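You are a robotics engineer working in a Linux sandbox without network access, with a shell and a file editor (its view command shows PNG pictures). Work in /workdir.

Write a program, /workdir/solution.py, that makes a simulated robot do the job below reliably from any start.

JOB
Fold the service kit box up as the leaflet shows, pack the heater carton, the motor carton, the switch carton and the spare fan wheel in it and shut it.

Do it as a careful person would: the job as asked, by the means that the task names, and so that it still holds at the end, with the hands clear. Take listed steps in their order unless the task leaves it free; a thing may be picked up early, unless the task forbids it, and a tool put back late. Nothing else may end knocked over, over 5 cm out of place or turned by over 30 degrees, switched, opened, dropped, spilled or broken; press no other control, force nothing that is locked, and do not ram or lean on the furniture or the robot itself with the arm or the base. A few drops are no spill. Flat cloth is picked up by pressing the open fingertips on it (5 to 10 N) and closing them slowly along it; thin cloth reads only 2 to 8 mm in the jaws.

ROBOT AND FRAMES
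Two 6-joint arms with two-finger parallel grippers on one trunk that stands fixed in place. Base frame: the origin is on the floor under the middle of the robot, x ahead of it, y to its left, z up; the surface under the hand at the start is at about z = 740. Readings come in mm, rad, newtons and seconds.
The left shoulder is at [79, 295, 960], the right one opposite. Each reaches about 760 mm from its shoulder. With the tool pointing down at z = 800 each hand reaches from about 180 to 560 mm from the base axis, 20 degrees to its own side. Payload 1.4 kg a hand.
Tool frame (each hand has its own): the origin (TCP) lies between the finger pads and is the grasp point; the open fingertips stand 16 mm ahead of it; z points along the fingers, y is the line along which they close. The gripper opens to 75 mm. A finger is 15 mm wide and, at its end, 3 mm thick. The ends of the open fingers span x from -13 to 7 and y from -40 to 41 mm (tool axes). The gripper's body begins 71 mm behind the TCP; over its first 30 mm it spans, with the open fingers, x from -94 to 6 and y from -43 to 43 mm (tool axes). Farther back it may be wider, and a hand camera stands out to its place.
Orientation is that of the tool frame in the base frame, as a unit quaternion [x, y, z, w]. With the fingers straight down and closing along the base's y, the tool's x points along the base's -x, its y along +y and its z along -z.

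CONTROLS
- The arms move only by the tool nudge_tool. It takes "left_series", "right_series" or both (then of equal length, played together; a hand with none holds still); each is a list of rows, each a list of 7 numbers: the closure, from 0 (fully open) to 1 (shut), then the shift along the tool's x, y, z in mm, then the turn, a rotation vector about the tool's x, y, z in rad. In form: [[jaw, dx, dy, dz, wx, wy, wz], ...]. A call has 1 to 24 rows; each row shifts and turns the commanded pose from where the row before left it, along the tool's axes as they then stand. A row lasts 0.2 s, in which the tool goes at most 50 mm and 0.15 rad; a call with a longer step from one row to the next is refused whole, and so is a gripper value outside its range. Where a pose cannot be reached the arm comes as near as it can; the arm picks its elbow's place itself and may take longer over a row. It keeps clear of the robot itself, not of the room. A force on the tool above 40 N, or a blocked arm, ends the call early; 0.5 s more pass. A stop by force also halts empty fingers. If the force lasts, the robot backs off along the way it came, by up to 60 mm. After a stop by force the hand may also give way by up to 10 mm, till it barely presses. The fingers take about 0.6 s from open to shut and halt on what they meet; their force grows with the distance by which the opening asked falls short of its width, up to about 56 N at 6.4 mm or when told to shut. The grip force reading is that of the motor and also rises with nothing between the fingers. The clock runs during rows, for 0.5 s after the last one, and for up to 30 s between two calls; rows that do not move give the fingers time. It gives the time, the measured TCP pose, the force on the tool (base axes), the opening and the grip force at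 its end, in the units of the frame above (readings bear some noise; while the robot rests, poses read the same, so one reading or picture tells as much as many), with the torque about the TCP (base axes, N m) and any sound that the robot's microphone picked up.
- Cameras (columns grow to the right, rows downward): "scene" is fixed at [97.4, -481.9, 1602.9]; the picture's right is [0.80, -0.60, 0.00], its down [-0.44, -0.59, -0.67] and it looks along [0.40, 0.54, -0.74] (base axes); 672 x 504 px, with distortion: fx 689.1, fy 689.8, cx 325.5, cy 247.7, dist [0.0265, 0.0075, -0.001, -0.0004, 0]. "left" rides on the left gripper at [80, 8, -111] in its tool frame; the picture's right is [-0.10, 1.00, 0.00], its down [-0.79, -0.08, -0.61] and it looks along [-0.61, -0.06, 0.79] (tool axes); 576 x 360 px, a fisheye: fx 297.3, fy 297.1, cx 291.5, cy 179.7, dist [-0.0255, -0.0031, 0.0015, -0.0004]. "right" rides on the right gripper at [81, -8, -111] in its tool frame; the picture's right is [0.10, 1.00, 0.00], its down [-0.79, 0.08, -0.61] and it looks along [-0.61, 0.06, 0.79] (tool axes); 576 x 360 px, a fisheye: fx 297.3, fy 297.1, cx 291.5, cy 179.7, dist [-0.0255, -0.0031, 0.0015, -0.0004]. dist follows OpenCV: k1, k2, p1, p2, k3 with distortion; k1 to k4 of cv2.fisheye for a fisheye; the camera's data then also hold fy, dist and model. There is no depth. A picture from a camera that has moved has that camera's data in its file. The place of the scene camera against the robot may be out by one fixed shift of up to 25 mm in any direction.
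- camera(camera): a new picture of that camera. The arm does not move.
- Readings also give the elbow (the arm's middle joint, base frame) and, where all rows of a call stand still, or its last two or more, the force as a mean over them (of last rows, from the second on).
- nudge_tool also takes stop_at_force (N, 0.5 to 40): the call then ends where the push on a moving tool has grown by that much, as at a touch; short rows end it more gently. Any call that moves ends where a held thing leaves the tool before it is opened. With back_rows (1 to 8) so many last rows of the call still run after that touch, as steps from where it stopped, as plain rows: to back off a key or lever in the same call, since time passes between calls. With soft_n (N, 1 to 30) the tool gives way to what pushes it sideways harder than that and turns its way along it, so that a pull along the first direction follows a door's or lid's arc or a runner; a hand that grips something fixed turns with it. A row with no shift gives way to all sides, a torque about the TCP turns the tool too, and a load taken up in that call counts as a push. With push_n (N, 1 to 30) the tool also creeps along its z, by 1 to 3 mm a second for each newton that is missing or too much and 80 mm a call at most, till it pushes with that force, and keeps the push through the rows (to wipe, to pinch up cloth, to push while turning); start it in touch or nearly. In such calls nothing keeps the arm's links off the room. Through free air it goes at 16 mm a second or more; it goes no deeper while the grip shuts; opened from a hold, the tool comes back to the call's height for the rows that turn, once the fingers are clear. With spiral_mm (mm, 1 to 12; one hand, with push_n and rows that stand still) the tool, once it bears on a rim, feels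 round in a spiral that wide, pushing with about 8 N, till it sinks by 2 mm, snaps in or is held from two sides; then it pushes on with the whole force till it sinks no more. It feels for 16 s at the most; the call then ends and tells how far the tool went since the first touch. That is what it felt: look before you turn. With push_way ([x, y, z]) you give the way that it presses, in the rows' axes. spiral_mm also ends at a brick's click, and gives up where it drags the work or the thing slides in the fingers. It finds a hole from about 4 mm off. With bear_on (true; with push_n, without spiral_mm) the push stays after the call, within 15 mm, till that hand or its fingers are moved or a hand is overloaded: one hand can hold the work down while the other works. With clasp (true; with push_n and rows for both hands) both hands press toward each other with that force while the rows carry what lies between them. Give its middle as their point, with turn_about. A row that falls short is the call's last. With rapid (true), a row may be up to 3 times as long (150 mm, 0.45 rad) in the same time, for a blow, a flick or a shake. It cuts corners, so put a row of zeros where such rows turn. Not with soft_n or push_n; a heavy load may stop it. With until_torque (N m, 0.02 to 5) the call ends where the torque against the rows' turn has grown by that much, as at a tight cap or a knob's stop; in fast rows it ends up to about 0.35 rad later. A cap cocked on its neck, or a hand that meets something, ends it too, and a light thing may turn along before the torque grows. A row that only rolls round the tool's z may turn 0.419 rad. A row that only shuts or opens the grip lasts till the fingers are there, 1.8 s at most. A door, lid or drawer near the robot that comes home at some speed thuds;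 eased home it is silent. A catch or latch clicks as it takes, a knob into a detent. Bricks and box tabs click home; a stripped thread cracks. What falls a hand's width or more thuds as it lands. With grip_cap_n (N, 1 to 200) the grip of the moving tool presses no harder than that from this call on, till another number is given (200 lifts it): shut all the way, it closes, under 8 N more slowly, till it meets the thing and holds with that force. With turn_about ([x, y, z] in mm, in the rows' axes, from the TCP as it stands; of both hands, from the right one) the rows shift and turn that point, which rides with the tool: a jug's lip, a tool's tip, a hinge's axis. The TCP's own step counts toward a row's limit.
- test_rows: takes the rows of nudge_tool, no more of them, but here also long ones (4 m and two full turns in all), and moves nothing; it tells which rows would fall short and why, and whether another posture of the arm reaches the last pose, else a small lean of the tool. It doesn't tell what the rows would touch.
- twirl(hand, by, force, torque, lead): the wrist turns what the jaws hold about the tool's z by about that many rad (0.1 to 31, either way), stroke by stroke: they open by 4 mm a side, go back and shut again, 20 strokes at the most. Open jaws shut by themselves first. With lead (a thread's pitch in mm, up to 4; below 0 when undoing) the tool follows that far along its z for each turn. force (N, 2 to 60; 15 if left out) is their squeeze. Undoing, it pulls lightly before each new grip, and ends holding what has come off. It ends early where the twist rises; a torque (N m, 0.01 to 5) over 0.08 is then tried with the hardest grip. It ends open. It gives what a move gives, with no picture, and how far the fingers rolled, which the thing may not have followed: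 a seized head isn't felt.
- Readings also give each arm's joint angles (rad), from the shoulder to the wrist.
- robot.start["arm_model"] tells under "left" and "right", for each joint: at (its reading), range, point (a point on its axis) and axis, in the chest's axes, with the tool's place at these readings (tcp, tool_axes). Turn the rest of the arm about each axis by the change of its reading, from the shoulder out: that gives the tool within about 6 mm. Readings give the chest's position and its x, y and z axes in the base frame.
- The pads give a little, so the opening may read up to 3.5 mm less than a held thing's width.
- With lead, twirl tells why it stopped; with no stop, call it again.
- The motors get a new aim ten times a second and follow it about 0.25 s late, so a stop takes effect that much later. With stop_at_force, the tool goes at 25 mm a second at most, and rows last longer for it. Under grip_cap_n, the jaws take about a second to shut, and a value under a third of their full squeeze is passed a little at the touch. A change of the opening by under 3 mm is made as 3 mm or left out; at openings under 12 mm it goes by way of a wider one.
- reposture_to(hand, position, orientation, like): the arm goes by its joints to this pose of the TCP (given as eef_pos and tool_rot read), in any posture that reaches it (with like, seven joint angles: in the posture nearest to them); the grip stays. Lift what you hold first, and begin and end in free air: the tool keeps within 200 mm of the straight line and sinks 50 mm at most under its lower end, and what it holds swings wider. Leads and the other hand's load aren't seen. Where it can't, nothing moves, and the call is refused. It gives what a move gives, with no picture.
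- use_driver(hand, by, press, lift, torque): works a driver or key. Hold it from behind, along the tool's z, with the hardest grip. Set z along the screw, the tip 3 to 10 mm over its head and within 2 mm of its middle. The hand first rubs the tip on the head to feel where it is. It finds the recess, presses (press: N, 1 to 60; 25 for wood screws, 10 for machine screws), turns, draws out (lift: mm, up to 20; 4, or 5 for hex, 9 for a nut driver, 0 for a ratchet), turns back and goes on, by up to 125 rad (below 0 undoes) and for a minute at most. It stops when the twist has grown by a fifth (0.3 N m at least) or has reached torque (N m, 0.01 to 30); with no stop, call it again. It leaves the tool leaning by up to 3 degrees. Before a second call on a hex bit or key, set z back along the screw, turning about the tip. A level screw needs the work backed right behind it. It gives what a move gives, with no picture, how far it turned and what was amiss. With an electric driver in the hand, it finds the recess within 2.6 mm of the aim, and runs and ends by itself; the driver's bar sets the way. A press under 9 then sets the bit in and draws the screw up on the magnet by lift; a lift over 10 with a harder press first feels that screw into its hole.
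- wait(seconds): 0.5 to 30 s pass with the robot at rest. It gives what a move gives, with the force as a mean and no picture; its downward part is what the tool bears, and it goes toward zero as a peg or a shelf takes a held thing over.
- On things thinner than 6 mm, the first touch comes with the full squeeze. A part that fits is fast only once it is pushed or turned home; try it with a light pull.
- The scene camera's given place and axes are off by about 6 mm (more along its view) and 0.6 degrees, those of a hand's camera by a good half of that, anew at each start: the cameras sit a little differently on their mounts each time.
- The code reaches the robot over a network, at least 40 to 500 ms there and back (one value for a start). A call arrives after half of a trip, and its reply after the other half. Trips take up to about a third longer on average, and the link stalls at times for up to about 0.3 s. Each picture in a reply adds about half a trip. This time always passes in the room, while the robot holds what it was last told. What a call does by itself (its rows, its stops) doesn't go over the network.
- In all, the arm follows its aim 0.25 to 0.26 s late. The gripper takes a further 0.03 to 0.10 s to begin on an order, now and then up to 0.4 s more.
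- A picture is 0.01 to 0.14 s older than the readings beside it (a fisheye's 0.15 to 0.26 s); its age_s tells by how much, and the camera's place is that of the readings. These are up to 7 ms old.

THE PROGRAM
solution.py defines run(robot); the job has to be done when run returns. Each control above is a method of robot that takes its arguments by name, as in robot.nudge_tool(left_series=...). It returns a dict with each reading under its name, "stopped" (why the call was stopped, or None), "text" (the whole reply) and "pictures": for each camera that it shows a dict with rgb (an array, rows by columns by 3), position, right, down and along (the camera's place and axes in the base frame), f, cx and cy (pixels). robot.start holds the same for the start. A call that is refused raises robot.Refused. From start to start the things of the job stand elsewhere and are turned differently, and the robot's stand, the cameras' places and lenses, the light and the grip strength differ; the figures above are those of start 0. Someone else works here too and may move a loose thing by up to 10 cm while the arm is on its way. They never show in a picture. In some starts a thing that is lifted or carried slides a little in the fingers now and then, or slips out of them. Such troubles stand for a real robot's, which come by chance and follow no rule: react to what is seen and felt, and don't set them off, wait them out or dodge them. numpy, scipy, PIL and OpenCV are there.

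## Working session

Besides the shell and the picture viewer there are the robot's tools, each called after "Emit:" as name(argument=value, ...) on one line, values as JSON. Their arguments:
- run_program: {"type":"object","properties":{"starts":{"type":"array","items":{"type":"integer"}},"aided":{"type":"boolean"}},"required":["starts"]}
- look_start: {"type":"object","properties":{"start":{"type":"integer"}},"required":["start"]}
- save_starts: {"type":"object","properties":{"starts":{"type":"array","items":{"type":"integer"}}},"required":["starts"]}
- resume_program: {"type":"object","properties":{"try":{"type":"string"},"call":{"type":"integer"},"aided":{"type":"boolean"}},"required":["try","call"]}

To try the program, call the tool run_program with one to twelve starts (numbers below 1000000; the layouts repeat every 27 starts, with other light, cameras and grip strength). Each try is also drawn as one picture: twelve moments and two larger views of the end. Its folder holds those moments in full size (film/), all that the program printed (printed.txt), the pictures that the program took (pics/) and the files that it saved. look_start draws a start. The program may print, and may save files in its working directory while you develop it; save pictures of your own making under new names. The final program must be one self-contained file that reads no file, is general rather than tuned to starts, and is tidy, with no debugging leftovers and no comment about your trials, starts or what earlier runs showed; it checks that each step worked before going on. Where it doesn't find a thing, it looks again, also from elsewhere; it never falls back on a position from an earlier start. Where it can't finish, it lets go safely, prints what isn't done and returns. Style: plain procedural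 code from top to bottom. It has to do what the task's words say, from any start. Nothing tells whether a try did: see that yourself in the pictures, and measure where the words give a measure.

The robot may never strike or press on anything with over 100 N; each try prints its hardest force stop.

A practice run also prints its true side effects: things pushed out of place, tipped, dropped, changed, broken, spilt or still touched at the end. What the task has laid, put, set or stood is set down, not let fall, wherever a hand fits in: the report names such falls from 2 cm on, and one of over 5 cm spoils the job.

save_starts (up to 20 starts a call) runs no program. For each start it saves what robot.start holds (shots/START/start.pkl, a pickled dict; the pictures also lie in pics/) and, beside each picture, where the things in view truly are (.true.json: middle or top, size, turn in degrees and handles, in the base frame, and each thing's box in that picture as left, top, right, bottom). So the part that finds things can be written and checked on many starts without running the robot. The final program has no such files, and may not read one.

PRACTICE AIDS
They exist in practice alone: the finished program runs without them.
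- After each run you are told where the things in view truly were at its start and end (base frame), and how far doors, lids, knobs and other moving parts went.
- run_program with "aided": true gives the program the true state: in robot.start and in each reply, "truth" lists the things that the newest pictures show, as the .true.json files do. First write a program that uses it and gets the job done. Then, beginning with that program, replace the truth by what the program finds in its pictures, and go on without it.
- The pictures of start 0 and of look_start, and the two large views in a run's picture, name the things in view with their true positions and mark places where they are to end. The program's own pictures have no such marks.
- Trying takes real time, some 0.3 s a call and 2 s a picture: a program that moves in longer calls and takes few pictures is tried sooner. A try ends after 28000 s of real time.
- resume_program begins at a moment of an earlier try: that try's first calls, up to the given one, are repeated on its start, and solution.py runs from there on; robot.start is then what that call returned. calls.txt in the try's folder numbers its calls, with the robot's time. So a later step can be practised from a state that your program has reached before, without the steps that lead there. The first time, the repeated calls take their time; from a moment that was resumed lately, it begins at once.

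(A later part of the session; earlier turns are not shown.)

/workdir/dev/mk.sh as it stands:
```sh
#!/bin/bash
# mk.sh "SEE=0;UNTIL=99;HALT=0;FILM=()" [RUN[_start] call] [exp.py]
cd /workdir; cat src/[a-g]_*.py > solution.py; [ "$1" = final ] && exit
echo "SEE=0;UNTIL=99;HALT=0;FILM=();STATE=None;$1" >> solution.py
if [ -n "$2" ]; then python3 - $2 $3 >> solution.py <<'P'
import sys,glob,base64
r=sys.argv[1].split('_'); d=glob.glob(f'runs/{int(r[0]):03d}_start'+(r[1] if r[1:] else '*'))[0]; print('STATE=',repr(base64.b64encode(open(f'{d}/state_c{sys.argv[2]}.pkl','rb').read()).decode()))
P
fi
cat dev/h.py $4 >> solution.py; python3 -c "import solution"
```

```bash
cd /workdir && cat src/f_pack.py
```

```text
# ---------------------------------------------------------------- moving the parts

def grips(name):
    """Ways to take a part: height of the TCP over its foot and tool axes in its frame, width, penalty."""
    length, width, height = S.sizes[name]
    for heading in range(0, 360, 30 if name == WHEEL else 180 if length > 60 else 90):
        lengthwise = heading % 180 == 90
        for pitch in range(-60, 61, 15):
            R = turn(UP, heading) @ turn(EY, pitch) @ frame(-UP, EX)
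            lowest = min((R @ [x, 0, TIP])[2] for x in (-7, 5))
            yield (max(.35 * height - 2, 4) - lowest, R), length if lengthwise else width, abs(pitch) / 300 + .03 * lengthwise


def grip_aim(pose, grip, width):
    R = turn(UP, pose[3]) @ grip[1]
    return Aim(pose[:3] + UP * grip[0] + TIP * R[:, 2], R, min(75, width))


def carry_options(name, goals, packing=False):
    """`goals` are poses with a penalty each."""
    pose, candidates = S.parts[name], []
    for hand, (grip, width, penalty) in itertools.product(HANDS, grips(name)):
        take = grip_aim(pose, grip, width + (8 if in_tray(pose[None, :3]) else 30))
        if freedom(hand, take) > .06 and card_gap(hand_points(*take[:3])) > 0:
            for goal, cost in goals:
                put = grip_aim(goal, grip, width + (6 if packing else 20))
                candidates.append((hand, [clear_of(take, 45, 35), take, clear_of(put, 80), put], penalty + cost,
                                   (grip, width, goal)))
    return ranked(candidates, [name, 'floor'], gap=2 if packing else None)


def set_down(hand):
    """Lower what the hand carries until it rests on what is below, and let go."""
    here, held = actual(hand), S.carried[1]
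    S.carried = None
    if opening(hand) > 10:
        drop = (here.p + held @ here.R.T)[:, 2].min() - TABLE
        go(hand, [clear_of(here, -drop)], step=6)
        set_jaws(hand, opening(hand) + 10)


def take_up(name, option):
    """Close in on a part, looking at it on the way, and grip it gently."""
    hand, grip, take, lead = option.hand, option.shape[0], option.aims[1], 0
    travel(hand, option.aims[0])
    for up, back, allowed in ((18, 14, 20), (0, 0, 8)):
        if not see_part(name, [snap(hand)]):
            raise Trouble(f'the {name} is no longer there')
        planned, take = take, grip_aim(S.parts[name], grip, take.width)
        if np.linalg.norm(take.p - planned.p) > allowed or freedom(hand, take) < 0:
            raise Trouble(f'the {name} has been moved')
        lead = follow(hand, [clear_of(take, up, back)], lead, step=10)
    set_jaws(hand, 0, 6, grip_cap_n=12)
    S.carried = hand, (part_points(name, S.parts.pop(name)) - take.p) @ take.R


def way_into_tray(name, hand, grip, goal):
    """Look at the box and at how a part sits in the fingers. It goes down well clear of the back ears, and then slides up to them."""
    before, view = S.pose, look(hand)
    goal = moved_with_box(goal, before)
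    put = grip_aim(goal, grip, 0)
    held = actual(hand).p - put.p + goal[:3]
    merit, seen, _ = sight_part(name, [view], held[2])
    if merit > .3:
        put = put._replace(p=put.p - np.clip(seen[:3] - held, -15, 15))
    origin, axes = box_frame()
    entry = put._replace(p=put.p - axes[:, 1] * max(0, ((part_points(name, goal) - origin) @ axes[:, 1]).max() - 50))
    return goal, [clear_of(entry, 45), clear_of(entry, 15), clear_of(put, 2), put]


def carry(name, option, packing=False):
    hand, (grip, width, goal) = option.hand, option.shape

    def check_grip():
        if abs(opening(hand) - width + 1.5) > 6:
            raise Trouble(f'the {name} is not in the fingers')

    take_up(name, option)
    check_grip()
    go(hand, [clear_of(actual(hand), 25, 10, 0)], step=10)
    check_grip()
    put = grip_aim(goal, grip, 0)
    travel(hand, clear_of(put, 62 if packing else 25, width=None), step=20)
    check_grip()
    goal, way = way_into_tray(name, hand, grip, goal) if packing else (goal, [clear_of(put, 15), put])
    trace(hand, way, step=8)
    check_grip()
    S.carried, S.parts[name] = None, goal
    set_jaws(hand, width + (6 if packing else 20))
    go(hand, [clear_of(S.aim[hand], 10, 15), clear_of(S.aim[hand], 55, 25)], step=10)
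    see_part(name, [look(hand) if packing else snap(hand)])
    finish(hand)


def rake(name, tried):
    """Draw a part nearer that is beyond the grip's reach, with the shut fingers hooked over its far edge."""
    def plan(hand, lean, roll):
        pose, half = S.parts[name], np.array(S.sizes[name]) / 2
        out = unit((pose[:3] - shoulder(hand)) * (1, 1, 0))
        edge = pose[:3] + out / abs(out @ turn(UP, pose[3]) / half).max() + UP * 2 * half[2]
        hook = Aim(edge + 9 * out - UP, pointing(hand, edge, lean, 0, roll), 0, -3 * UP)
        drawn = hook._replace(p=hook.p - 80 * out)
        return [clear_of(hook, 50, 35, 75), clear_of(hook, 16), hook, drawn, clear_of(drawn, 50)]

    shapes = itertools.product(HANDS, range(35, 71, 5), (90, -90))
    _, hand, aims, shape = choose(ranked(((shape[0], plan(*shape), shape[1] / 300, shape) for shape in shapes),
                                         [name], gap=10), tried // 2)
    travel(hand, aims[0])
    before = S.parts[name]
    if not see_part(name, [snap(hand)]) or np.linalg.norm((S.parts[name] - before)[:2]) > 30:
        raise Trouble(f'the {name} has been moved')
    aims = plan(*shape)
    lead = trace(hand, [aims[0]._replace(width=0), aims[1]], step=10)
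    follow(hand, aims[2:], lead * (1, 1, 0), step=6)
    S.parts[name][:2] += (aims[3].p - aims[2].p)[:2]
    go(hand, [clear_of(aims[4], back=35, width=75)])
    see_part(name, [snap(hand)])
    finish(hand)


def gap_to_blank(points):
    """Distance on the table from all that the flat blank covers on its way to the working place."""
    way = offset_to(work_pose(FOLDING))
    gaps = []
    for share in np.linspace(0, 1, 6):
        origin, axes = box_frame(S.pose + way * share)
        gaps += [outside(((points - origin) @ axes)[:, :2], panel.outline).min() for panel in PANELS.values()]
    return min(gaps)


def park(name, tried):
    """Set a part down on a free piece of the table beside the box, where it is easy to take again."""
    goals = []
    for x, y, heading in itertools.product(range(380, 601, 55), range(-550, 551, 50), range(0, 180, 45)):
        goal = np.array([x, y, TABLE, heading])
        points = part_points(name, goal)
        if abs(y) > 200 and table_is_free(points) and part_gap(points, [name]) > 38 and gap_to_blank(points) > 55:
            cost = np.linalg.norm(goal[:2] - S.parts[name][:2]) / 3000 + abs(wrap(heading, 180)) / 900 + abs(x - 470) / 1500
            goals += [(goal, cost), (goal + (0, 0, 0, 180), cost)]
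    options = carry_options(name, sorted(goals, key=lambda goal: goal[1])[:80])
    if not options and S.parts[name][0] > 560:
        rake(name, tried)
    else:
        carry(name, choose(options, tried // 2))


def handle(task, name, done, act):
    """Work on a part until the task is done, and look for it whenever it is lost from sight."""
    insist(task, lambda: name in S.parts and done(part_points(name, S.parts[name])),
           lambda tried: act(name, tried) if name in S.parts else find_part(name), 9)


def clear_table():
    for name in PARTS:
        handle(f'move the {name} out of the way', name, lambda points: gap_to_blank(points) > 40, park)


def in_tray(points, margin=0):
    """Whether points lie within the tray, clear of where the wings and the flap come down."""
    origin, axes = box_frame()
    x, y, _ = ((points - origin) @ axes).T
    return S.latched and abs(x).max() < 70 - margin and -49 + margin < y.min() and y.max() < 66 - margin


def free_places(name):
    """The best poses on the tray's floor for a part: near its own place, and clear of the others."""
    places = []
    for x, y, heading in itertools.product(range(-58, 59, 4), range(-32, 49, 4), (0, 90)):
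        pose = np.r_[in_box([x, y, CARD], np.eye(3)).p, S.pose[2] - 90 + heading]
        points = part_points(name, pose)
        gap = part_gap(points, [name])
        if in_tray(points, 4) and gap > 3:
            away = np.subtract((x, y, heading), PARTS[name].place) * (1, 1, .3)
            places.append((np.linalg.norm(away) - 2 * min(gap, 10), pose))
    places.sort(key=lambda place: place[0])
    return [pose for cost, pose in places[:5] if cost < places[0][0] + 5]


def pack(name, tried):
    """Carry a part into the tray, or, if no grip suits both places, to where it can be gripped anew."""
    for place in free_places(name):
        goals = [(place + (0, 0, 0, more), 0) for more in range(0, 360, 30 if name == WHEEL else 180)]
        options = carry_options(name, goals, packing=True)
        if options and options[0].score > -.1:
            return carry(name, choose(options, tried // 3), packing=True)
    park(name, tried)


# ---------------------------------------------------------------- shutting the lid

def leaning(lean, side):
    """Fingers down, closing along the box's y, and leaning toward the lid."""
    return turn(EX, lean) @ turn(EY, side) @ frame(-UP, EX)


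def fork_aim(side, width):
    """Open fingers astride the front wall: they keep the tray from sliding and tipping."""
    return in_box([0, -64.5, 38], leaning(30, side), width)


def horn_aim(side, y, height, push=0):
    """Shut fingers as a shoehorn that bends the flap in and leads it past the front wall."""
    R = leaning(24, side)
    p = np.array([0, y - 2.5, height - (SHUT_FINGERS @ R[2]).min()])
    return in_box(p, R, 0, EY * push if push else None, p + [0, -3, 18])


def flap_aim(R0, back, lid, flap, width):
    axes, shift = folded(bent({'back': back, 'lid': lid, 'flap': flap}))['flap']
    return in_box(shift + axes @ [0, 268, CARD / 2], axes @ turn(EX, -90) @ R0, width)


def lid_aim(side, back, lid, lean, reach=50, load=1, more=0, gap=0, stop=0, wider=0):
    """One fingertip on the lid, `reach` from its crease; the other finger behind the back wall."""
    R, across = leaning(-lean, side), turn(EX, -lean) @ EY
    rest = max(S.lid_rest, .6 * max(0, lid - 25)) - 7
    push = load * (380 * np.radians(max(0, lid - rest)) + more) / reach + .01
    p, _, _, force, _ = to_box(push_aim('lid', {'back': back, 'lid': lid}, (0, 118 + reach), R, push, gap,
                                        one_finger(R, across)))
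    behind = np.array([0, sin(back), -cos(back)])
    width = np.clip((2.5 - (p - PANELS['back'].hinge) @ behind) / (across @ behind) + wider, 45, 72)
    width = np.clip((p[2] - 9) / sin(lean), 0, width)  # the lower finger stays off the table
    return in_box(p + across * width / 2, R, width, force - EY * stop, p + across * width * stop / (push + stop))


def lift_lid(tried):
    """Lift the lid by its flap, so that it stays off the table and a finger gets under it."""
    def plan(R0):
        start = flap_aim(R0, S.angles['back'], S.angles['lid'], S.angles['flap'] + 5, 40)
        return [clear_of(start, back=60), start, flap_aim(R0, 52, 16, 40, 3)]

    _, hand, aims, R0 = choose(ranked((S.lid_hand, plan(R0), abs(lean) / 200, R0) for lean in range(-24, 25, 8)
                                      for R0 in (upright('flap', lean, 1), upright('flap', lean, -1))), tried // 2)
    travel(hand, aims[0])
    look(hand, ['flap'])
    go(hand, plan(R0)[:2], step=12)
    set_jaws(hand, 0, 5, grip_cap_n=40)
    if not 1 < opening(hand) < 8:
        raise Trouble('the flap is not between the fingers')
    go(hand, [flap_aim(R0, *angles, 0) for angles in ((15, 4, 58), (30, 9, 52), (42, 13, 46), (52, 16, 40))],
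       step=12, spin=.1)
    free = flap_aim(R0, 18, 7, 52, 34)
    go(hand, [flap_aim(R0, 38, 12, 50, 0), free._replace(width=0), free, free, clear_of(free, back=60)], step=12, spin=.1)
    S.angles.update(back=20, lid=5)
    look(hand, ['back', 'flap'])


# Back wall, lid, lean of the hand and its reach along the lid, on the way over the tray.
LID_WAY = ((32, 11, 50, 105), (48, 16, 48, 85), (54, 19, 44, 50), (66, 24, 42, 50), (78, 31, 40, 50),
           (87, 40, 40, 50), (89, 52, 38, 50), (89, 61, 36, 50))
# Place and push of the shoehorn, and the lid's angle and the extra torque on it, as the flap goes in.
TUCK_WAY = ((-72, 70, 1, 65, 0), (-60, 70, 3, 65, 0), (-50, 70, 4.5, 65, 0), (-49, 68, 4.5, 66, 30),
            (-49, 57, 4.5, 73, 130), (-50, 47, 4, 79, 260), (-53, 46, 2.5, 82, 380), (-55, 46, 1.5, 84, 450))


def swing_lid_over(tried):
    """Get a finger under the lid and swing it over until its flap hangs above the front wall."""
    def plan(side):
        back, lid = S.angles['back'], S.angles['lid']
        way = [lid_aim(side, max(back, angles[0]), max(lid, angles[1]), *angles[2:], wider=30 * (lid > 20))
               for angles in LID_WAY if angles[0] > back + 5]  # a lid that is bent already does not lift the back wall
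        touch = lid_aim(side, back, lid, np.interp(back + lid, [40, 90], [52, 44]),
                        np.interp(back + lid, [40, 90], [112, 70]), load=0, wider=30 * (lid > 20))
        start = Aim(touch.p + box_frame()[1] @ EY * 40, touch.R, touch.width)
        return [clear_of(start, 110), start, touch] + way

    _, hand, aims, side = choose(ranked((S.lid_hand, plan(side), abs(side) / 200, side)
                                        for side in (-20, -10, 0, 10, 20)), tried // 2)
    travel(hand, aims[0])
    go(hand, aims[1:2], step=12, grip_cap_n=200)
    go(hand, aims[2:5], step=8)
    for aim in aims[5:]:
        go(hand, [aim] * 2, step=8)
    S.angles.update(back=88, lid=61)
    return side


def tuck_flap(tried):
    """Swing the lid over with one hand, while the other steadies the tray and then leads the flap in."""
    front, back = other(S.lid_hand), S.lid_hand
    _, _, aims, side = choose(ranked(
        (front, [clear_of(fork_aim(side, 45), back=70), fork_aim(side, 45), horn_aim(side, -125, 80),
                 horn_aim(side, -49, 46, 5)], abs(side) / 200, side) for side in (-20, -10, 0, 10, 20)))
    travel(front, aims[0])
    look(front)
    go(front, [fork_aim(side, 45)], step=10)
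    trace(front, [fork_aim(side, 21)] * 2, step=8)
    if S.angles['back'] + S.angles['lid'] < 18:
        lift_lid(tried)
    lid_side = swing_lid_over(tried)
    go(front, [clear_of(S.aim[front], width=30), clear_of(S.aim[front], back=25, width=30), horn_aim(side, -125, 80)], step=8)
    go(back, [lid_aim(lid_side, 88, 65, 34)] * 2, step=8)
    S.angles.update(lid=66, flap=55)
    look(front)
    lead = follow(front, [horn_aim(side, -100, 70)], gain=.7, step=8)
    for y, height, push, lid, more in TUCK_WAY:
        horn = horn_aim(side, y, height, push)
        move({front: [horn._replace(p=horn.p + lead)] * 2,
              back: [lid_aim(lid_side, 88, lid, 34, more=more, stop=push / 3)] * 2}, step=6)
        lead = lead + .6 * (horn.p - actual(front).p)
    move({front: [horn_aim(side, -57, 52), horn_aim(side, -64, 64), horn_aim(side, -110, 80)],
          back: [lid_aim(lid_side, 88, 84, 32, more=300)] * 3}, step=6)
    press_lid(lid_side)


def press_lid(side):
    away = lid_aim(side, 89, 90, 28, load=0, gap=30)
    go(S.lid_hand, [lid_aim(side, 89, 88, 28, more=200)] * 3, step=6)
    go(S.lid_hand, [lid_aim(side, 89, 90, 28, load=0), away, clear_of(away, 60)], step=6)
    S.angles.update(back=88, lid=90, flap=86)
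    go_home(S.lid_hand)
    review(['back', 'lid'])


def shut_lid(tried):
    S.lid_rest = min(50, S.angles['lid'])
    if S.angles['back'] + S.angles['lid'] < 155:
        return tuck_flap(tried)
    touch = lid_aim(0, S.angles['back'], S.angles['lid'], 30, load=0)
    travel(S.lid_hand, clear_of(touch, 80))
    go(S.lid_hand, [touch], step=8)
    press_lid(0)


def is_shut():
    return S.angles['back'] > 80 and S.angles['back'] + S.angles['lid'] > 172
```

```bash
cd /workdir && cat src/d_vision.py | sed -n 250,567p
```

```text
        for view, camera in zip(views, moved):
            index, pixels, normals, backed = visible_rims(view, camera, placed(*state), chosen)
            offset, found = strongest(rim_strength(view, pixels, normals, backed, offsets)[0], offsets, .5)
            found &= ~backed | (reach < 5)
            matches.append((index[found], (pixels + normals * offset[:, None])[found], normals[found],
                            np.where(backed[found], .1, .5)))
        x = solve(residuals, x, start, spread, np.concatenate([match[3] for match in matches]), reach / 3)
    return unpack(x)


def search_poses(views, centre, spans, steps):
    """Poses round `centre`, ordered by how well the box then lies on card in the pictures rather than on table."""
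    fill = carried_by(placed((0, 0, 0), S.angles), MODEL.fill_panel, MODEL.fill)[::2]
    xs, ys, headings = (middle + np.arange(-span, span + 1, step) for middle, span, step in zip(centre, spans, steps))
    shifts, scored = np.array(list(itertools.product(xs, ys, [0]))), []
    for heading in headings:
        points = shifts[:, None] + fill @ turn(UP, heading).T
        score = sum(sample(view.card - 1.5 * view.table, project(view, camera_of(view), points), 0).sum(1)
                    for view in views)
        scored.append((score.max(), np.r_[shifts[score.argmax(), :2], heading]))
    return [pose for _, pose in sorted(scored, key=lambda entry: -entry[0])]


EVERYTHING = family(['floor'])


def rest_angles(name):
    """How a panel may stand when nothing holds it; the two long chains of panels are tried as a whole."""
    if name == 'front':
        return [{'front': front, 'top': top, 'inner': inner} for front in range(0, 61, 6)
                for top, inner in ((0, 0), (0, 25), (0, 45), (8, 65), (36, 70))]
    if name == 'back' and S.angles['lid'] > 20:
        return [{'back': back, 'lid': lid, 'flap': 55 if lid < 80 else 85} for back in range(4, 89, 7)
                for lid in (0, 15, 30, 42, 50, 58, 70, 82, 94)]
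    most = 60 if name == 'top' else 125 if name in WINGS + ['flap'] else 103
    return [{name: angle} for angle in (0, *np.arange(5, most, 2.5))]


def fit_box(views, pose, unsure):
    cameras, angles = [camera_of(view) for view in views], dict(S.angles)
    unsure = [name for name in loose_hinges() if name in unsure]
    sure = ~family(unsure) if len(unsure) < 8 else EVERYTHING
    cameras, pose, angles = refine(views, cameras, pose, angles, (16, 8, 4), sure)
    for name in unsure:
        def merit(guess):
            found, missed = agreement(views, cameras, pose, {**angles, **guess}, family([name]))
            return found - .4 * missed - abs(guess[name] - angles[name]) / 12

        angles.update(max(rest_angles(name), key=merit))
    cameras, pose, angles = refine(views, [camera_of(view) for view in views], pose, angles, (8, 4, 2), EVERYTHING)
    found, missed = agreement(views, cameras, pose, angles, EVERYTHING)
    return SimpleNamespace(pose=pose, angles=angles, cameras=cameras, found=found, missed=missed)


def see_box(views, unsure=()):
    """Update the box's pose and hinge angles, and give the cameras' true poses; of `unsure` hinges little is known."""
    fit = fit_box(views, S.pose, unsure)
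    if fit.found < 1.2 * fit.missed:
        moved = fit_box(views, search_poses(views, S.pose, (130, 130, 40), (10, 10, 5))[0], unsure)
        if moved.found > 1.2 * moved.missed and moved.found - fit.found > .4 * (moved.missed - fit.missed) + 10:
            fit = moved
    packed = [name for name, pose in S.parts.items() if in_tray(pose[None, :3])]
    before, S.pose, S.angles = S.pose, fit.pose, fit.angles
    S.parts.update({name: moved_with_box(S.parts[name], before) for name in packed})
    return fit.cameras


def look(hand, unsure=()):
    """Look at the box from where the hand is, and correct the hand's readings by what it sees until it goes home."""
    pose, mount, S.errors[hand] = S.pose, S.mount[hand], S.usual_errors[hand]
    view = snap(hand)
    camera, = see_box([view], unsure)
    S.errors[hand] = S.errors[hand] + np.r_[np.zeros(6), camera.p - camera.R @ mount.R.T @ mount.p - actual(hand).p]
    if abs(offset_to(pose) * (1, 1, 2.5)).max() > 30:
        raise Trouble('the box has moved')
    return view


def review(unsure=()):
    """Look at the box from both sides, with both hands out of the way."""
    for hand in HANDS:
        go_home(hand)
    see_box([snap(hand) for hand in HANDS], unsure)


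# ---------------------------------------------------------------- seeing the parts

def colour_patches(name, view):
    """Outlines of the patches that have a part's colour, in pixels, and where along them table or card lies beyond.
    The wheel's white ring is sought at several levels of brightness."""
    blue = view.image[..., 2]
    glare = (view.warm < -.04) & (view.yellow > 0) & (blue > 80)
    ground = (view.card + view.table > .5) | glare
    mask = PARTS[name].colour(view.warm, view.yellow) & (view.image.max(2) > 22)
    usual = np.median(blue[ground]) if ground.any() else 255
    open_air = cv2.dilate(cv2.erode(np.uint8(ground), np.ones((3, 3))), np.ones((11, 11)))
    for level in (1.2, 1.55, 1.9, 2.3) if name == WHEEL else (0,):
        patches = cv2.morphologyEx(np.uint8(mask & (blue > level * usual)), cv2.MORPH_CLOSE, np.ones((3, 3)))
        for contour in cv2.findContours(patches, cv2.RETR_EXTERNAL, cv2.CHAIN_APPROX_NONE)[0]:
            pixels = contour[::1 + len(contour) // 150, 0]
            free = open_air[pixels[:, 1], pixels[:, 0]] & ((pixels > 0) & (pixels < np.array(blue.shape[::-1]) - 1)).all(1)
            if free.sum() > 24 and cv2.contourArea(cv2.convexHull(contour)) > 80:
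                yield pixels.astype(float), free > 0


def part_corners(name, size, pose):
    """The corners of a carton, or points round the wheel's top."""
    corners = ([(cos(a) / 2, sin(a) / 2, 1) for a in range(0, 360, 15)] if name == WHEEL else
               list(itertools.product((-.5, .5), (-.5, .5), (0, 1))))
    return np.multiply(corners, size) @ turn(UP, pose[3]).T + pose[:3]


def fit_part(name, size, view, pixels, free, foot):
    """The pose of a part that accounts best for a patch, and the share of its outline that the patch bears out.
    They are compared on a screen that stands at the part and faces the camera."""
    eye, level = camera_of(view).p, foot + size[2] * (1 if name == WHEEL else .5)
    middle, _, heading = cv2.minAreaRect(np.float32(seen_at(view, pixels, level)))
    sight = np.r_[middle, level] - eye
    distance, screen = np.linalg.norm(sight), frame(sight, camera_of(view).R[:, 0])
    grain = distance / view.lens[0]
    tolerance = 1 + grain

    def on_screen(rays):
        return (rays @ screen)[:, :2] * distance / (rays @ screen)[:, 2:]

    def outline_of(pose):
        corners = on_screen(part_corners(name, size, pose) - eye)
        return corners[cv2.convexHull(np.float32(corners), returnPoints=False)[:, 0]]

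    def beyond(pose):
        outline = outline_of(pose)
        edges = np.roll(outline, -1, 0) - outline
        normals = edges[:, ::-1] * (1, -1) / np.linalg.norm(edges, axis=1)[:, None]
        gaps = ((points[:, None] - outline) * normals).sum(2).max(1) + grain / 2
        return np.where(free, gaps, np.maximum(gaps, 0))

    def merit(pose):
        outline, gaps = outline_of(pose), beyond(pose)
        rim = np.vstack([np.linspace(a, b, int(np.linalg.norm(b - a) / 3) + 1, endpoint=False)
                         for a, b in zip(outline, np.roll(outline, -1, 0))])
        borne = cdist(rim, points[free & (abs(gaps) < tolerance)]).min(1, initial=99) < 2 + tolerance
        doubt = grain * distance / -sight[2] / 12 + ((pose[2] - foot) / 25) ** 2
        return borne.mean() - 2 * (gaps > 2 * tolerance).mean() - doubt

    def fitted(pose, tolerances, give):
        for step in tolerances:
            pose = solve(beyond, pose, np.r_[pose[:2], foot, pose[3]], np.array([40, 40, give, 40]),
                         6 / len(points) / grain ** 2, step, 2)
        return pose

    points = on_screen(rays_through(view, pixels))
    starts = [np.r_[middle + shift * size[0] * turn(UP, angle)[:2, 0], foot, angle] for shift in (0, -.25, .25)
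              for angle in ([0] if name == WHEEL else heading + np.arange(0, 180, 45))]
    pose = fitted(max((fitted(start, (10, 4), 1.) for start in starts), key=merit), (tolerance, tolerance / 2), 2.5)
    return merit(pose), np.r_[pose[:2], foot, pose[3]]


def sight_part(name, views, foot=None):
    """The best sighting of a part in these pictures: merit, pose and size.
    A carton may lie on its side, and in the tray a part may lean on another one."""
    size = length, width, height = PARTS[name].size
    sightings = [(0, None, None)]
    for view in views:
        for pixels, free in colour_patches(name, view):
            points = seen_at(view, pixels, (foot or TABLE) + height)
            middle, extent = np.r_[points.mean(0), TABLE + CARD][None], np.ptp(points, axis=0).max()
            if 150 < middle[0, 0] < 900 and abs(middle[0, 1]) < 700 and .5 * width < extent < length + 70:
                level = foot or TABLE + CARD * (card_gap(middle) < 1)
                ways = [(size, level, 0)] + [((length, height, width), level, .15)] * (name != WHEEL)
                for shape, base, doubt in ways + [(size, level + 15, .15)] * int(in_tray(middle) and not foot):
                    merit, pose = fit_part(name, shape, view, pixels, free, base)
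                    sightings.append((merit - doubt, pose, shape))
    return max(sightings, key=lambda sighting: sighting[0])


def see_part(name, views):
    """Note where a part lies, or forget it if the pictures do not show it. Less is needed to see it in its old place."""
    merit, pose, size = sight_part(name, views)
    before = S.parts.pop(name, None)
    if merit > .35 or merit > .15 and before is not None and np.linalg.norm((pose - before)[:2]) < 25:
        if before is not None:
            pose[3] = before[3] + wrap(pose[3] - before[3], 180) * (name != WHEEL)
        S.parts[name], S.sizes[name] = pose, size
    return name in S.parts


def table_edge(side):
    """How far the table reaches to one side. The floor has its colour, but begins with a straight step in brightness."""
    ys, steps = np.arange(300, 700, 2.), 0
    points = np.dstack(np.broadcast_arrays(np.arange(330, 640, 4.)[:, None], ys * side, TABLE))
    for view in S.first_views:
        near, far = (project(view, camera_of(view), points + gap * side * EY) for gap in (-6, 6))
        other_things = np.minimum(sample(view.table, near), sample(view.table, far)) < .5
        step = np.ma.array(sample(view.shade, near) - sample(view.shade, far), mask=other_things)
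        steps += np.ma.median(step, 0).filled(0) * (step.count(0) > 20)
    return side * ys[steps.argmax() if steps.max() > .2 else -1]


def table_is_free(points):
    """Whether the first pictures show bare table, or the blank on it, at and round these points."""
    ring = [(22 * cos(a), 22 * sin(a), 0) for a in range(0, 360, 45)]
    points = (points[points[:, 2] < TABLE + 1, None] + ring).reshape(-1, 3)
    bare = np.max([sample(view.table + view.card, project(view, camera_of(view), points)) for view in S.first_views], 0)
    return S.edges[0] < points[:, 1].min() and points[:, 1].max() < S.edges[1] and bare.min() > .5


def scan_table(shift=0):
    """Pictures of the whole table within reach."""
    views = []
    for hand in HANDS:
        go_home(other(hand))
        for x, lean in ((290, 0), (400, 27)):
            travel(hand, Aim(np.array([x + abs(shift) / 3, (230 + shift) * SIDE[hand], 975]),
                             turn(EY, -lean) @ frame(-UP, -EX), 75))
            views.append(snap(hand))
    go_home(HANDS[1])
    return views


def find_part(name):
    for shift in (0, 150, -130):
        if name in S.parts or see_part(name, scan_table(shift)):
            return
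    raise Trouble(f'the {name} is nowhere to be seen')


# ---------------------------------------------------------------- the first look round

def fit_blank(view, poses):
    """The camera's pose and that of the blank as one picture shows its flat panels, and how well it bears them out."""
    fits, flat = [], ~family([name for name in NAMES if S.angles[name]])
    for pose in poses:
        pose = search_poses([view], pose, (45, 45, 9), (5, 5, 3))[0]
        cameras, pose, _ = refine([view], [camera_of(view)], pose, S.angles, (20, 12, 6, 3, 2), flat, 8)
        found, missed = agreement([view], cameras, pose, S.angles, flat)
        fits.append((found - missed, cameras[0], pose))
    return max(fits, key=lambda fit: fit[0])


def find_blank():
    for shift in (0, -130, 150):
        views, fits = scan_table(shift), []
        for view in views:
            poses = search_poses([view], (460, 0, 0), (200, 340, 175), (20, 20, 10))
            turned = next(pose for pose in poses if abs(wrap(pose[2] - poses[0][2])) > 100)
            fits.append(fit_blank(view, [poses[0], turned]))
        merit, _, pose = max(fits, key=lambda fit: fit[0])
        if merit > 50:
            return pose, views
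    raise GiveUp('the blank is nowhere to be seen')


def sight_blank(hand):
    """Look at the blank from several postures: the joint readings, and the hand's true pose relative to the blank."""
    middle, views, sightings = in_box([0, 55, 0], np.eye(3)).p, [], []
    for lean, side, roll, height in ((10, 0, 0, 150), (30, 25, -60, 100), (5, -25, 60, 100), (35, -10, 20, 80)):
        p = middle + [0, 50 * SIDE[hand], height]
        R = pointing(hand, p, lean, side * SIDE[hand], roll * SIDE[hand])
        toward = unit((shoulder(hand) - p) * (1, 1, 0))
        travel(hand, max((Aim(p + toward * back, R, 75) for back in range(0, 240, 10)),
                         key=lambda aim: min(.15, freedom(hand, aim), (arm_gap(hand, aim) - 30) / 200)))
        views.append(snap(hand))
    go_home(hand)
    views.append(snap(hand))
    if not S.sightings:
        S.mount[hand] = fit_mount(views)
    for view in views:
        merit, camera, (x, y, heading) = fit_blank(view, [S.pose])
        R, axes = camera.R @ S.mount[hand].R.T, turn(UP, heading)
        if merit > 30:
            sightings.append((hand, view.q, (camera.p - R @ S.mount[hand].p - (x, y, TABLE)) @ axes, axes.T @ R))
    if len(sightings) < 3:
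        raise Trouble('the blank was not seen well enough')
    return sightings


def calibrate():
    """Find the errors of the arms' readings from all sightings of the blank, at each place where it has rested."""
    S.angles = {name: angle * (angle > 15) for name, angle in S.angles.items()}
    rests = S.sightings + [(S.pose, sight_blank('left') + sight_blank('right'))]

    def residuals(x):
        errors = dict(zip(HANDS, x[:18].reshape(2, 9)))
        parts = [x[:18] / np.tile([.012, .012, .012, .05, .05, .05, 12, 12, 5], 2)]
        for hand in HANDS:
            p, R = np.array([300, 330 * SIDE[hand], 914]), frame(-UP, -EX)
            parts.append((corrected(hand, inverse(hand, p, R)[0], errors[hand]).p - p) / 5)
        for pose, (_, sightings) in zip(x[18:].reshape(-1, 3), rests):
            origin, axes = np.r_[pose[:2], TABLE], turn(UP, pose[2])
            for hand, q, p, R in sightings:
                tool = corrected(hand, q, errors[hand])
                parts += [origin + axes @ p - tool.p, turn_vector(axes @ R @ tool.R.T) / .005]
        return np.concatenate(parts)

    start = least_squares(residuals, np.concatenate([np.zeros(18)] + [pose for pose, _ in rests]), x_scale='jac').x
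    fit = least_squares(residuals, start, x_scale='jac', loss='soft_l1', f_scale=2)
    if np.percentile(abs(fit.fun[-6 * len(rests[-1][1]):]), 82) > 3.5:
        raise Trouble('the sightings of the blank disagree')
    S.pose, S.errors, S.sightings = fit.x[-3:], dict(zip(HANDS, fit.x[:18].reshape(2, 9))), rests
    S.usual_errors = dict(S.errors)
    for hand in HANDS:
        S.aim[hand] = corrected(hand, inverse(hand, *S.sent[hand])[0])._replace(width=75)


def survey():
    def locate(_):
        S.pose, S.first_views = find_blank()
        calibrate()

    insist('measure the blank', lambda: S.sightings, locate, 3)
    S.mirror = -1 if sin(S.pose[2]) > 0 else 1
    S.lid_hand = 'right' if S.mirror > 0 else 'left'
    S.edges = table_edge(-1), table_edge(1)
    for name in PARTS:
        see_part(name, S.first_views)
    review()
```

```bash
cd /workdir && cat src/g_run.py dev/h.py
```

```text
# ---------------------------------------------------------------- the job

def begin(robot):
    S.robot, S.reply, S.carried, S.clicked, S.latched = robot, robot.start, None, False, False
    S.errors, S.usual_errors, S.sightings = *({hand: np.zeros(9) for hand in HANDS} for _ in range(2)), []
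    S.sent = {hand: reading(hand) for hand in HANDS}
    S.aim = {hand: actual(hand)._replace(width=75) for hand in HANDS}
    S.jaws = dict.fromkeys(HANDS, 0.)
    S.mount = {hand: given_mount(hand) for hand in HANDS}
    S.pose, S.place, S.mirror, S.angles = np.array([450., 0, -90]), None, 1, dict.fromkeys(PANELS, 0.)
    S.parts, S.sizes = {}, {name: part.size for name, part in PARTS.items()}


def raise_side(name, tried):
    ratchet(choose(scoop_options(name, (0, -35, 35), HANDS), tried), 60)


def raise_inner_wall(name, tried):
    ratchet(choose(scoop_options(name, (0, -15, 15), HANDS, (42, 36)), tried), 22)


def raise_lid_panel(name, tried):
    offsets = (0, -35, 35) if name == 'flap' else (0, 14)
    ratchet(with_hold(scoop_options(name, offsets, [S.lid_hand]), TRAY_SPOTS, tried), 58)


def raise_first_side():
    """The first side is the handle by which the blank is brought to the working place."""
    scores = [max([-1] + [option.score for option in scoop_options(name, (0, -35, 35), HANDS)]) for name in SIDES]
    fold_to(SIDES[np.argmax(scores)], 52, raise_side)
    work_at(FOLDING, 15)
    insist('measure the blank at the working place', lambda: S.sightings[1:], lambda _: calibrate(), 3)


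def fold_sides():
    fold_to('inner', 17, raise_inner_wall)  # later the ears would be in the gripper's way
    for name in SIDES:
        fold_to(name, 52, raise_side)
    for name in SIDES:
        fold_to(name, 69, crease_side, wanted=90)


def fold_ears():
    for name in BACK_EARS + FRONT_EARS:
        fold_to(name, 70, fold_ear)
    for name in SIDES:
        fold_to(name, 68, nudge_side, wanted=74)


def fold_front_wall():
    work_on_box('lock the front wall', lambda: S.latched, roll_front_wall)
    for name in BACK_EARS:
        fold_to(name, 83, lambda name, tried: fold_ear(name, tried, 172), wanted=88)


def fold_back_wall():
    work_at(TIPPING, 15)
    work_on_box('fold the back wall', lambda: S.angles['back'] > 20, crease_back_wall)
    work_on_box('lay the lid flat', lambda: S.angles['back'] < 9, flatten_lid)


def fold_wings_and_flap():
    for name, place in zip(WINGS, (TIPPING, SHUTTING)):
        work_at(place, 15)
        fold_to(name, 52, raise_lid_panel)
        fold_to(name, 90, iron_wing)
    fold_to('flap', 52, raise_lid_panel)


def pack_parts():
    for name in PARTS:
        handle(f'pack the {name}', name, in_tray, pack)


def shut_box():
    centre_box(SHUTTING, 25)
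    insist('shut the lid', is_shut, shut_lid, 5)


STEPS = (('find the blank and the parts', survey), ('clear the table round the blank', clear_table),
         ('raise the first side', raise_first_side), ('fold the sides', fold_sides), ('fold the ears', fold_ears),
         ('fold the front wall', fold_front_wall), ('fold the back wall', fold_back_wall),
         ('fold the wings and the flap', fold_wings_and_flap), ('pack the parts', pack_parts), ('shut the box', shut_box))


def run(robot):
    begin(robot)
    for index, (_, step) in enumerate(STEPS):
        try:
            step()
        except (Trouble, GiveUp) as reason:
            back_off()
            print(f'Stopped ({reason}). Not done: ' + ', '.join(task for task, _ in STEPS[index:]) + '.')
            return
    print('The box is folded, packed and shut.')


# ================================================================ development harness
import pickle, sys, time
H = SimpleNamespace(n=0, truth={}, off=np.zeros(2), shown={}, bx='', data=[], views=[], step=0)
def log(*a): print(*a, file=H.log); H.log.flush()
def I(v): return ','.join(str(int(round(x))) for x in v)
def tname(n):
    e = {'near': 'right' if S.mirror > 0 else 'left', 'far': 'left' if S.mirror > 0 else 'right'}
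    w = n.split()
    if w[0] in e: return e[w[0]] + ' ' + ' '.join(w[1:]).replace('wing', 'lid wing')
    return {'front': 'front wall', 'top': 'wall top', 'inner': 'inner wall', 'back': 'back wall', 'lid': 'lid', 'flap': 'lid flap', 'floor': '?'}[n]
def sn(n): return ''.join(w[0] for w in n.split()).upper() if ' ' in n else n
def tangles(): return {n: H.truth[tname(n)]['now'] for n in PANELS if tname(n) in H.truth}
def tpose():
    b = H.truth.get('service kit box')
    return b and np.array([*(b['centre'][:2] + H.off), wrap(b['yaw'] + 90)])
def tpart(n):
    t = H.truth.get(n)
    return t and np.array([*(t['centre'][:2] + H.off), t['foot_top_z'][0], t['yaw']])
def keep(r):
    if r.get('truth') is not None:
        H.fresh = {t['name'].replace('service kit box ', ''): t for t in r['truth']}; H.truth.update(H.fresh)
def where():
    f = sys._getframe(2); out = []
    while f:
        n = f.f_code.co_name
        if n not in ('move', 'go', 'follow', 'trace', 'creep', '<genexpr>', 'set_jaws', 'call', '<lambda>', 'insist', 'fold_to', 'attempt', 'work_on_box', 'logged', 'run', '<module>', 'h_call', 'h_see_box', 'h_see_part') and f.f_code.co_filename == __file__: out.append(f'{n}:{f.f_lineno}' if not out else n)
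        f = f.f_back
    return '<'.join(out[:2])
_call = call
def h_call(control, **kw):
    r = _call(control, **kw); H.n += 1; keep(r)
    if control == 'test_rows':
        if 'fall short' in r['text']: log('   no:', r['text'][:110].replace('\n', ' '))
    elif control == 'wait': pass
    elif control != 'camera':
        hs = ''
        for h in HANDS:
            if h + '_series' in kw:
                a = actual(h); ax = box_frame()[1]
                hs += f" {h[0]}:{I(to_box(a).p)} e{I((a.p - S.aim[h].p) @ ax)} F{I(r[h + '_force'] @ ax)} o{opening(h):.0f} g{r[h + '_finger_force']:.0f}"
        ex = [l for l in r['text'].split('\n') if not l.startswith(('time_s', 'left_', 'right_', 'chest', 'left joints allow', 'right joints allow', 'stopped in row', 'stops so far'))]
        ch = ''
        if H.aided:
            T = tangles(); ch = ' '.join(f'{sn(n)}={v:.0f}' for n, v in T.items() if abs(v - H.shown.get(n, 0)) > 1.5); H.shown.update({n: v for n, v in T.items() if abs(v - H.shown.get(n, 0)) > 1.5})
        log(f"#{H.n} {where()}{hs} | {ch}" + (f" STOP {r['stopped'][:150]}" if r['stopped'] else '') + ''.join(' >> ' + l[:150] for l in ex))
        if FILM and any(w in where() for w in FILM): r2 = _call('camera', camera='scene'); H.n += 1; keep(r2)
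    else: H.views.append((H.n, r['pictures'][kw['camera']]))
    return r
call = h_call
def pack_views(views): return [(v.hand, v.q, v.n, v.lens, v.jpg) for v in views]
_snap = snap
def snap(hand):
    v = _snap(hand); v.n = H.n; v.jpg = cv2.imencode('.png', H.views.pop()[1]['rgb'])[1]; return v
def record(kind, views, **more):
    H.data.append(dict(kind=kind, n=H.n, where=where(), views=pack_views(views), state={k: ({h: tuple(m) for h, m in S.mount.items()} if k == 'mount' else pickle.loads(pickle.dumps(getattr(S, k, None)))) for k in ('pose', 'angles', 'mirror', 'errors', 'mount', 'parts', 'carried', 'latched')},
                       tpose=tpose() if H.aided else None, tangles=tangles() if H.aided else None, tparts={n: tpart(n) for n in PARTS} if H.aided else None, **more))
    with open('data.pkl', 'ab') as f: pickle.dump(H.data.pop(), f)
_see_box = see_box
def h_see_box(views, unsure=()):
    record('box', views, unsure=list(unsure)); old = dict(S.angles); t0 = time.process_time()
    cams = _see_box(views, unsure)
    msg = ''
    if H.aided:
        T = tangles(); tp = tpose()
        if SEE:
            d = np.r_[S.pose[:2] - tp[:2], wrap(S.pose[2] - tp[2])]; bad = ' '.join(f'{sn(n)}={S.angles[n]:.0f}/{v:.0f}' for n, v in T.items() if abs(S.angles[n] - v) > 5)
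            msg = f' err {np.round(d, 1).tolist()} {bad}' + (' BAD' if abs(d).max() > 4 or any(abs(S.angles[n] - v) > 10 for n, v in T.items()) else '')
        if SEE < 2: S.pose = tp; S.angles.update(T)
    log(f"   SEE#{H.n} {where()} {I(S.pose)}", ' '.join(f'{sn(n)}={v:.0f}' for n, v in S.angles.items() if abs(v - old[n]) > 3 or n in unsure and len(unsure) < 6) + msg + (' tip ' + I((cams[0].p - cams[0].R @ S.mount[views[0].hand].R.T @ S.mount[views[0].hand].p - actual(views[0].hand).p) @ box_frame()[1]) if len(views) == 1 else ''))
    return cams
see_box = h_see_box
_see_part = see_part
def h_see_part(name, views):
    record('part', views, name=name); ok = None; msg = ''
    if SEE or not H.aided: ok = _see_part(name, views)
    if H.aided and tpart(name) is not None:
        t = tpart(name)
        if ok and SEE: msg = f'err {np.round(np.r_[S.parts[name][:3] - t[:3], wrap(S.parts[name][3] - t[3], 180)], 1).tolist()}'
        elif SEE: msg = 'BAD'
        if SEE < 2: S.parts[name] = t; ok = True
    log('   PART', name, ok and I(S.parts[name]), ok and I(to_box(Aim(S.parts[name][:3], np.eye(3))).p), msg)
    return ok
see_part = h_see_part
_calibrate = calibrate
def calibrate():
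    log('   blank', I(S.pose)); _calibrate()
    if H.aided: H.off = np.zeros(2); H.off = (S.pose - tpose())[:2]
    log('   CAL', np.round(S.pose, 1), 'off', np.round(H.off, 1), H.aided and tpose()[2], *[f'{I(np.degrees(S.errors[h][:6]) * 10)}/{I(S.errors[h][6:])}' for h in HANDS])
_fit_blank = fit_blank
def fit_blank(view, poses):
    record('blank', [view], poses=poses); f = _fit_blank(view, poses); log('   fit', view.hand, round(f[0]), I(f[2])); return f
_choose, _with_hold = choose, with_hold
def describe(o): return f'{o.hand} {o.score:.2f} ' + ' '.join(str(x) for x in (o.shape if isinstance(o.shape, tuple) else ()) if not isinstance(x, (np.ndarray, tuple))) + f' z{I(100 * to_box(o.aims[1]).R[:, 2])} x{I(100 * to_box(o.aims[1]).R[:, 0])}'
def choose(options, skip=0):
    o = _choose(options, skip); log('   OPT', where(), describe(o), len(options)); return o
def with_hold(options, spots, skip=0):
    o = _with_hold(options, spots, skip); log('   OPT', where(), describe(o), len(options), 'hold', I(to_box(S.aim[other(o.hand)]).p[:2])); return o
_insist = insist
def insist(task, done, act, tries=4, anyway=False):
    def logged(k):
        dump(f'c{H.n}'); log(f'=== {task} try {k} (call {H.n}, step {H.step})')
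        try: act(k)
        except Trouble as t:
            log('   TROUBLE', t)
            if HALT: raise RuntimeError('halt')
            raise
    _insist(task, done, logged, tries, anyway)
def dump(name):
    d = {k: v for k, v in vars(S).items() if k not in ('robot', 'reply', 'first_views')}
    d = {k: ({h: tuple(a) for h, a in v.items()} if k in ('aim', 'mount') else v) for k, v in d.items()}
    pickle.dump((d, H.n, H.off, H.step, H.truth, pack_views(getattr(S, 'first_views', []))), open(f'state_{name}.pkl', 'wb'))
def unpack_view(hand, q, n, lens, png):
    v = as_view(hand, q, dict(zip(('f', 'fy', 'cx', 'cy', 'dist'), lens), rgb=cv2.imdecode(png, 1))); v.n, v.jpg = n, png; return v
_print = print
def run(robot):
    H.log = open('log.txt', 'w'); H.aided = robot.start.get('truth') is not None; keep(robot.start)
    if STATE:
        import base64
        d, H.n, H.off, H.step, H.truth, fv = pickle.loads(base64.b64decode(STATE)); vars(S).update(d); S.robot, S.reply = robot, robot.start; S.place = d.get('place'); S.sightings = d.get('sightings', [1]); S.usual_errors = d.get('usual_errors', dict(S.errors)); S.sizes = d.get('sizes') or {n: p.size for n, p in PARTS.items()}
        S.aim = {h: Aim(*a) for h, a in S.aim.items()}; S.mount = {h: Aim(*a) for h, a in S.mount.items()}; S.first_views = [unpack_view(*v) for v in fv]
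    else: begin(robot)
    try:
        if 'prepare' in globals(): prepare()
        if 'experiment' in globals(): return experiment()
        for H.step in range(H.step, min(UNTIL, len(STEPS))):
            dump(f'c{H.n}'); log(f'##### step {H.step} {STEPS[H.step][0]} (call {H.n}) t={S.reply["time_s"]:.0f}')
            STEPS[H.step][1]()
        H.step += 1; dump(f'c{H.n}'); log('##### END', H.n, f't={S.reply["time_s"]:.0f}')
        if UNTIL > 10: call('wait', seconds=20); review(['back', 'lid'])
    except (Trouble, GiveUp, RuntimeError) as e: log('##### FAILED', repr(e)); call('camera', camera='scene')
    except Exception:
        import traceback; log(traceback.format_exc()[-1200:])
```

```bash
cd /workdir && sed -i 's/\[(size, level + 15, .15)\]/[(size, level + 15, .3)]/' src/d_vision.py && dev/mk.sh "SEE=2;HALT=0;UNTIL=99;FILM=()"
```

```text
(no output)
```

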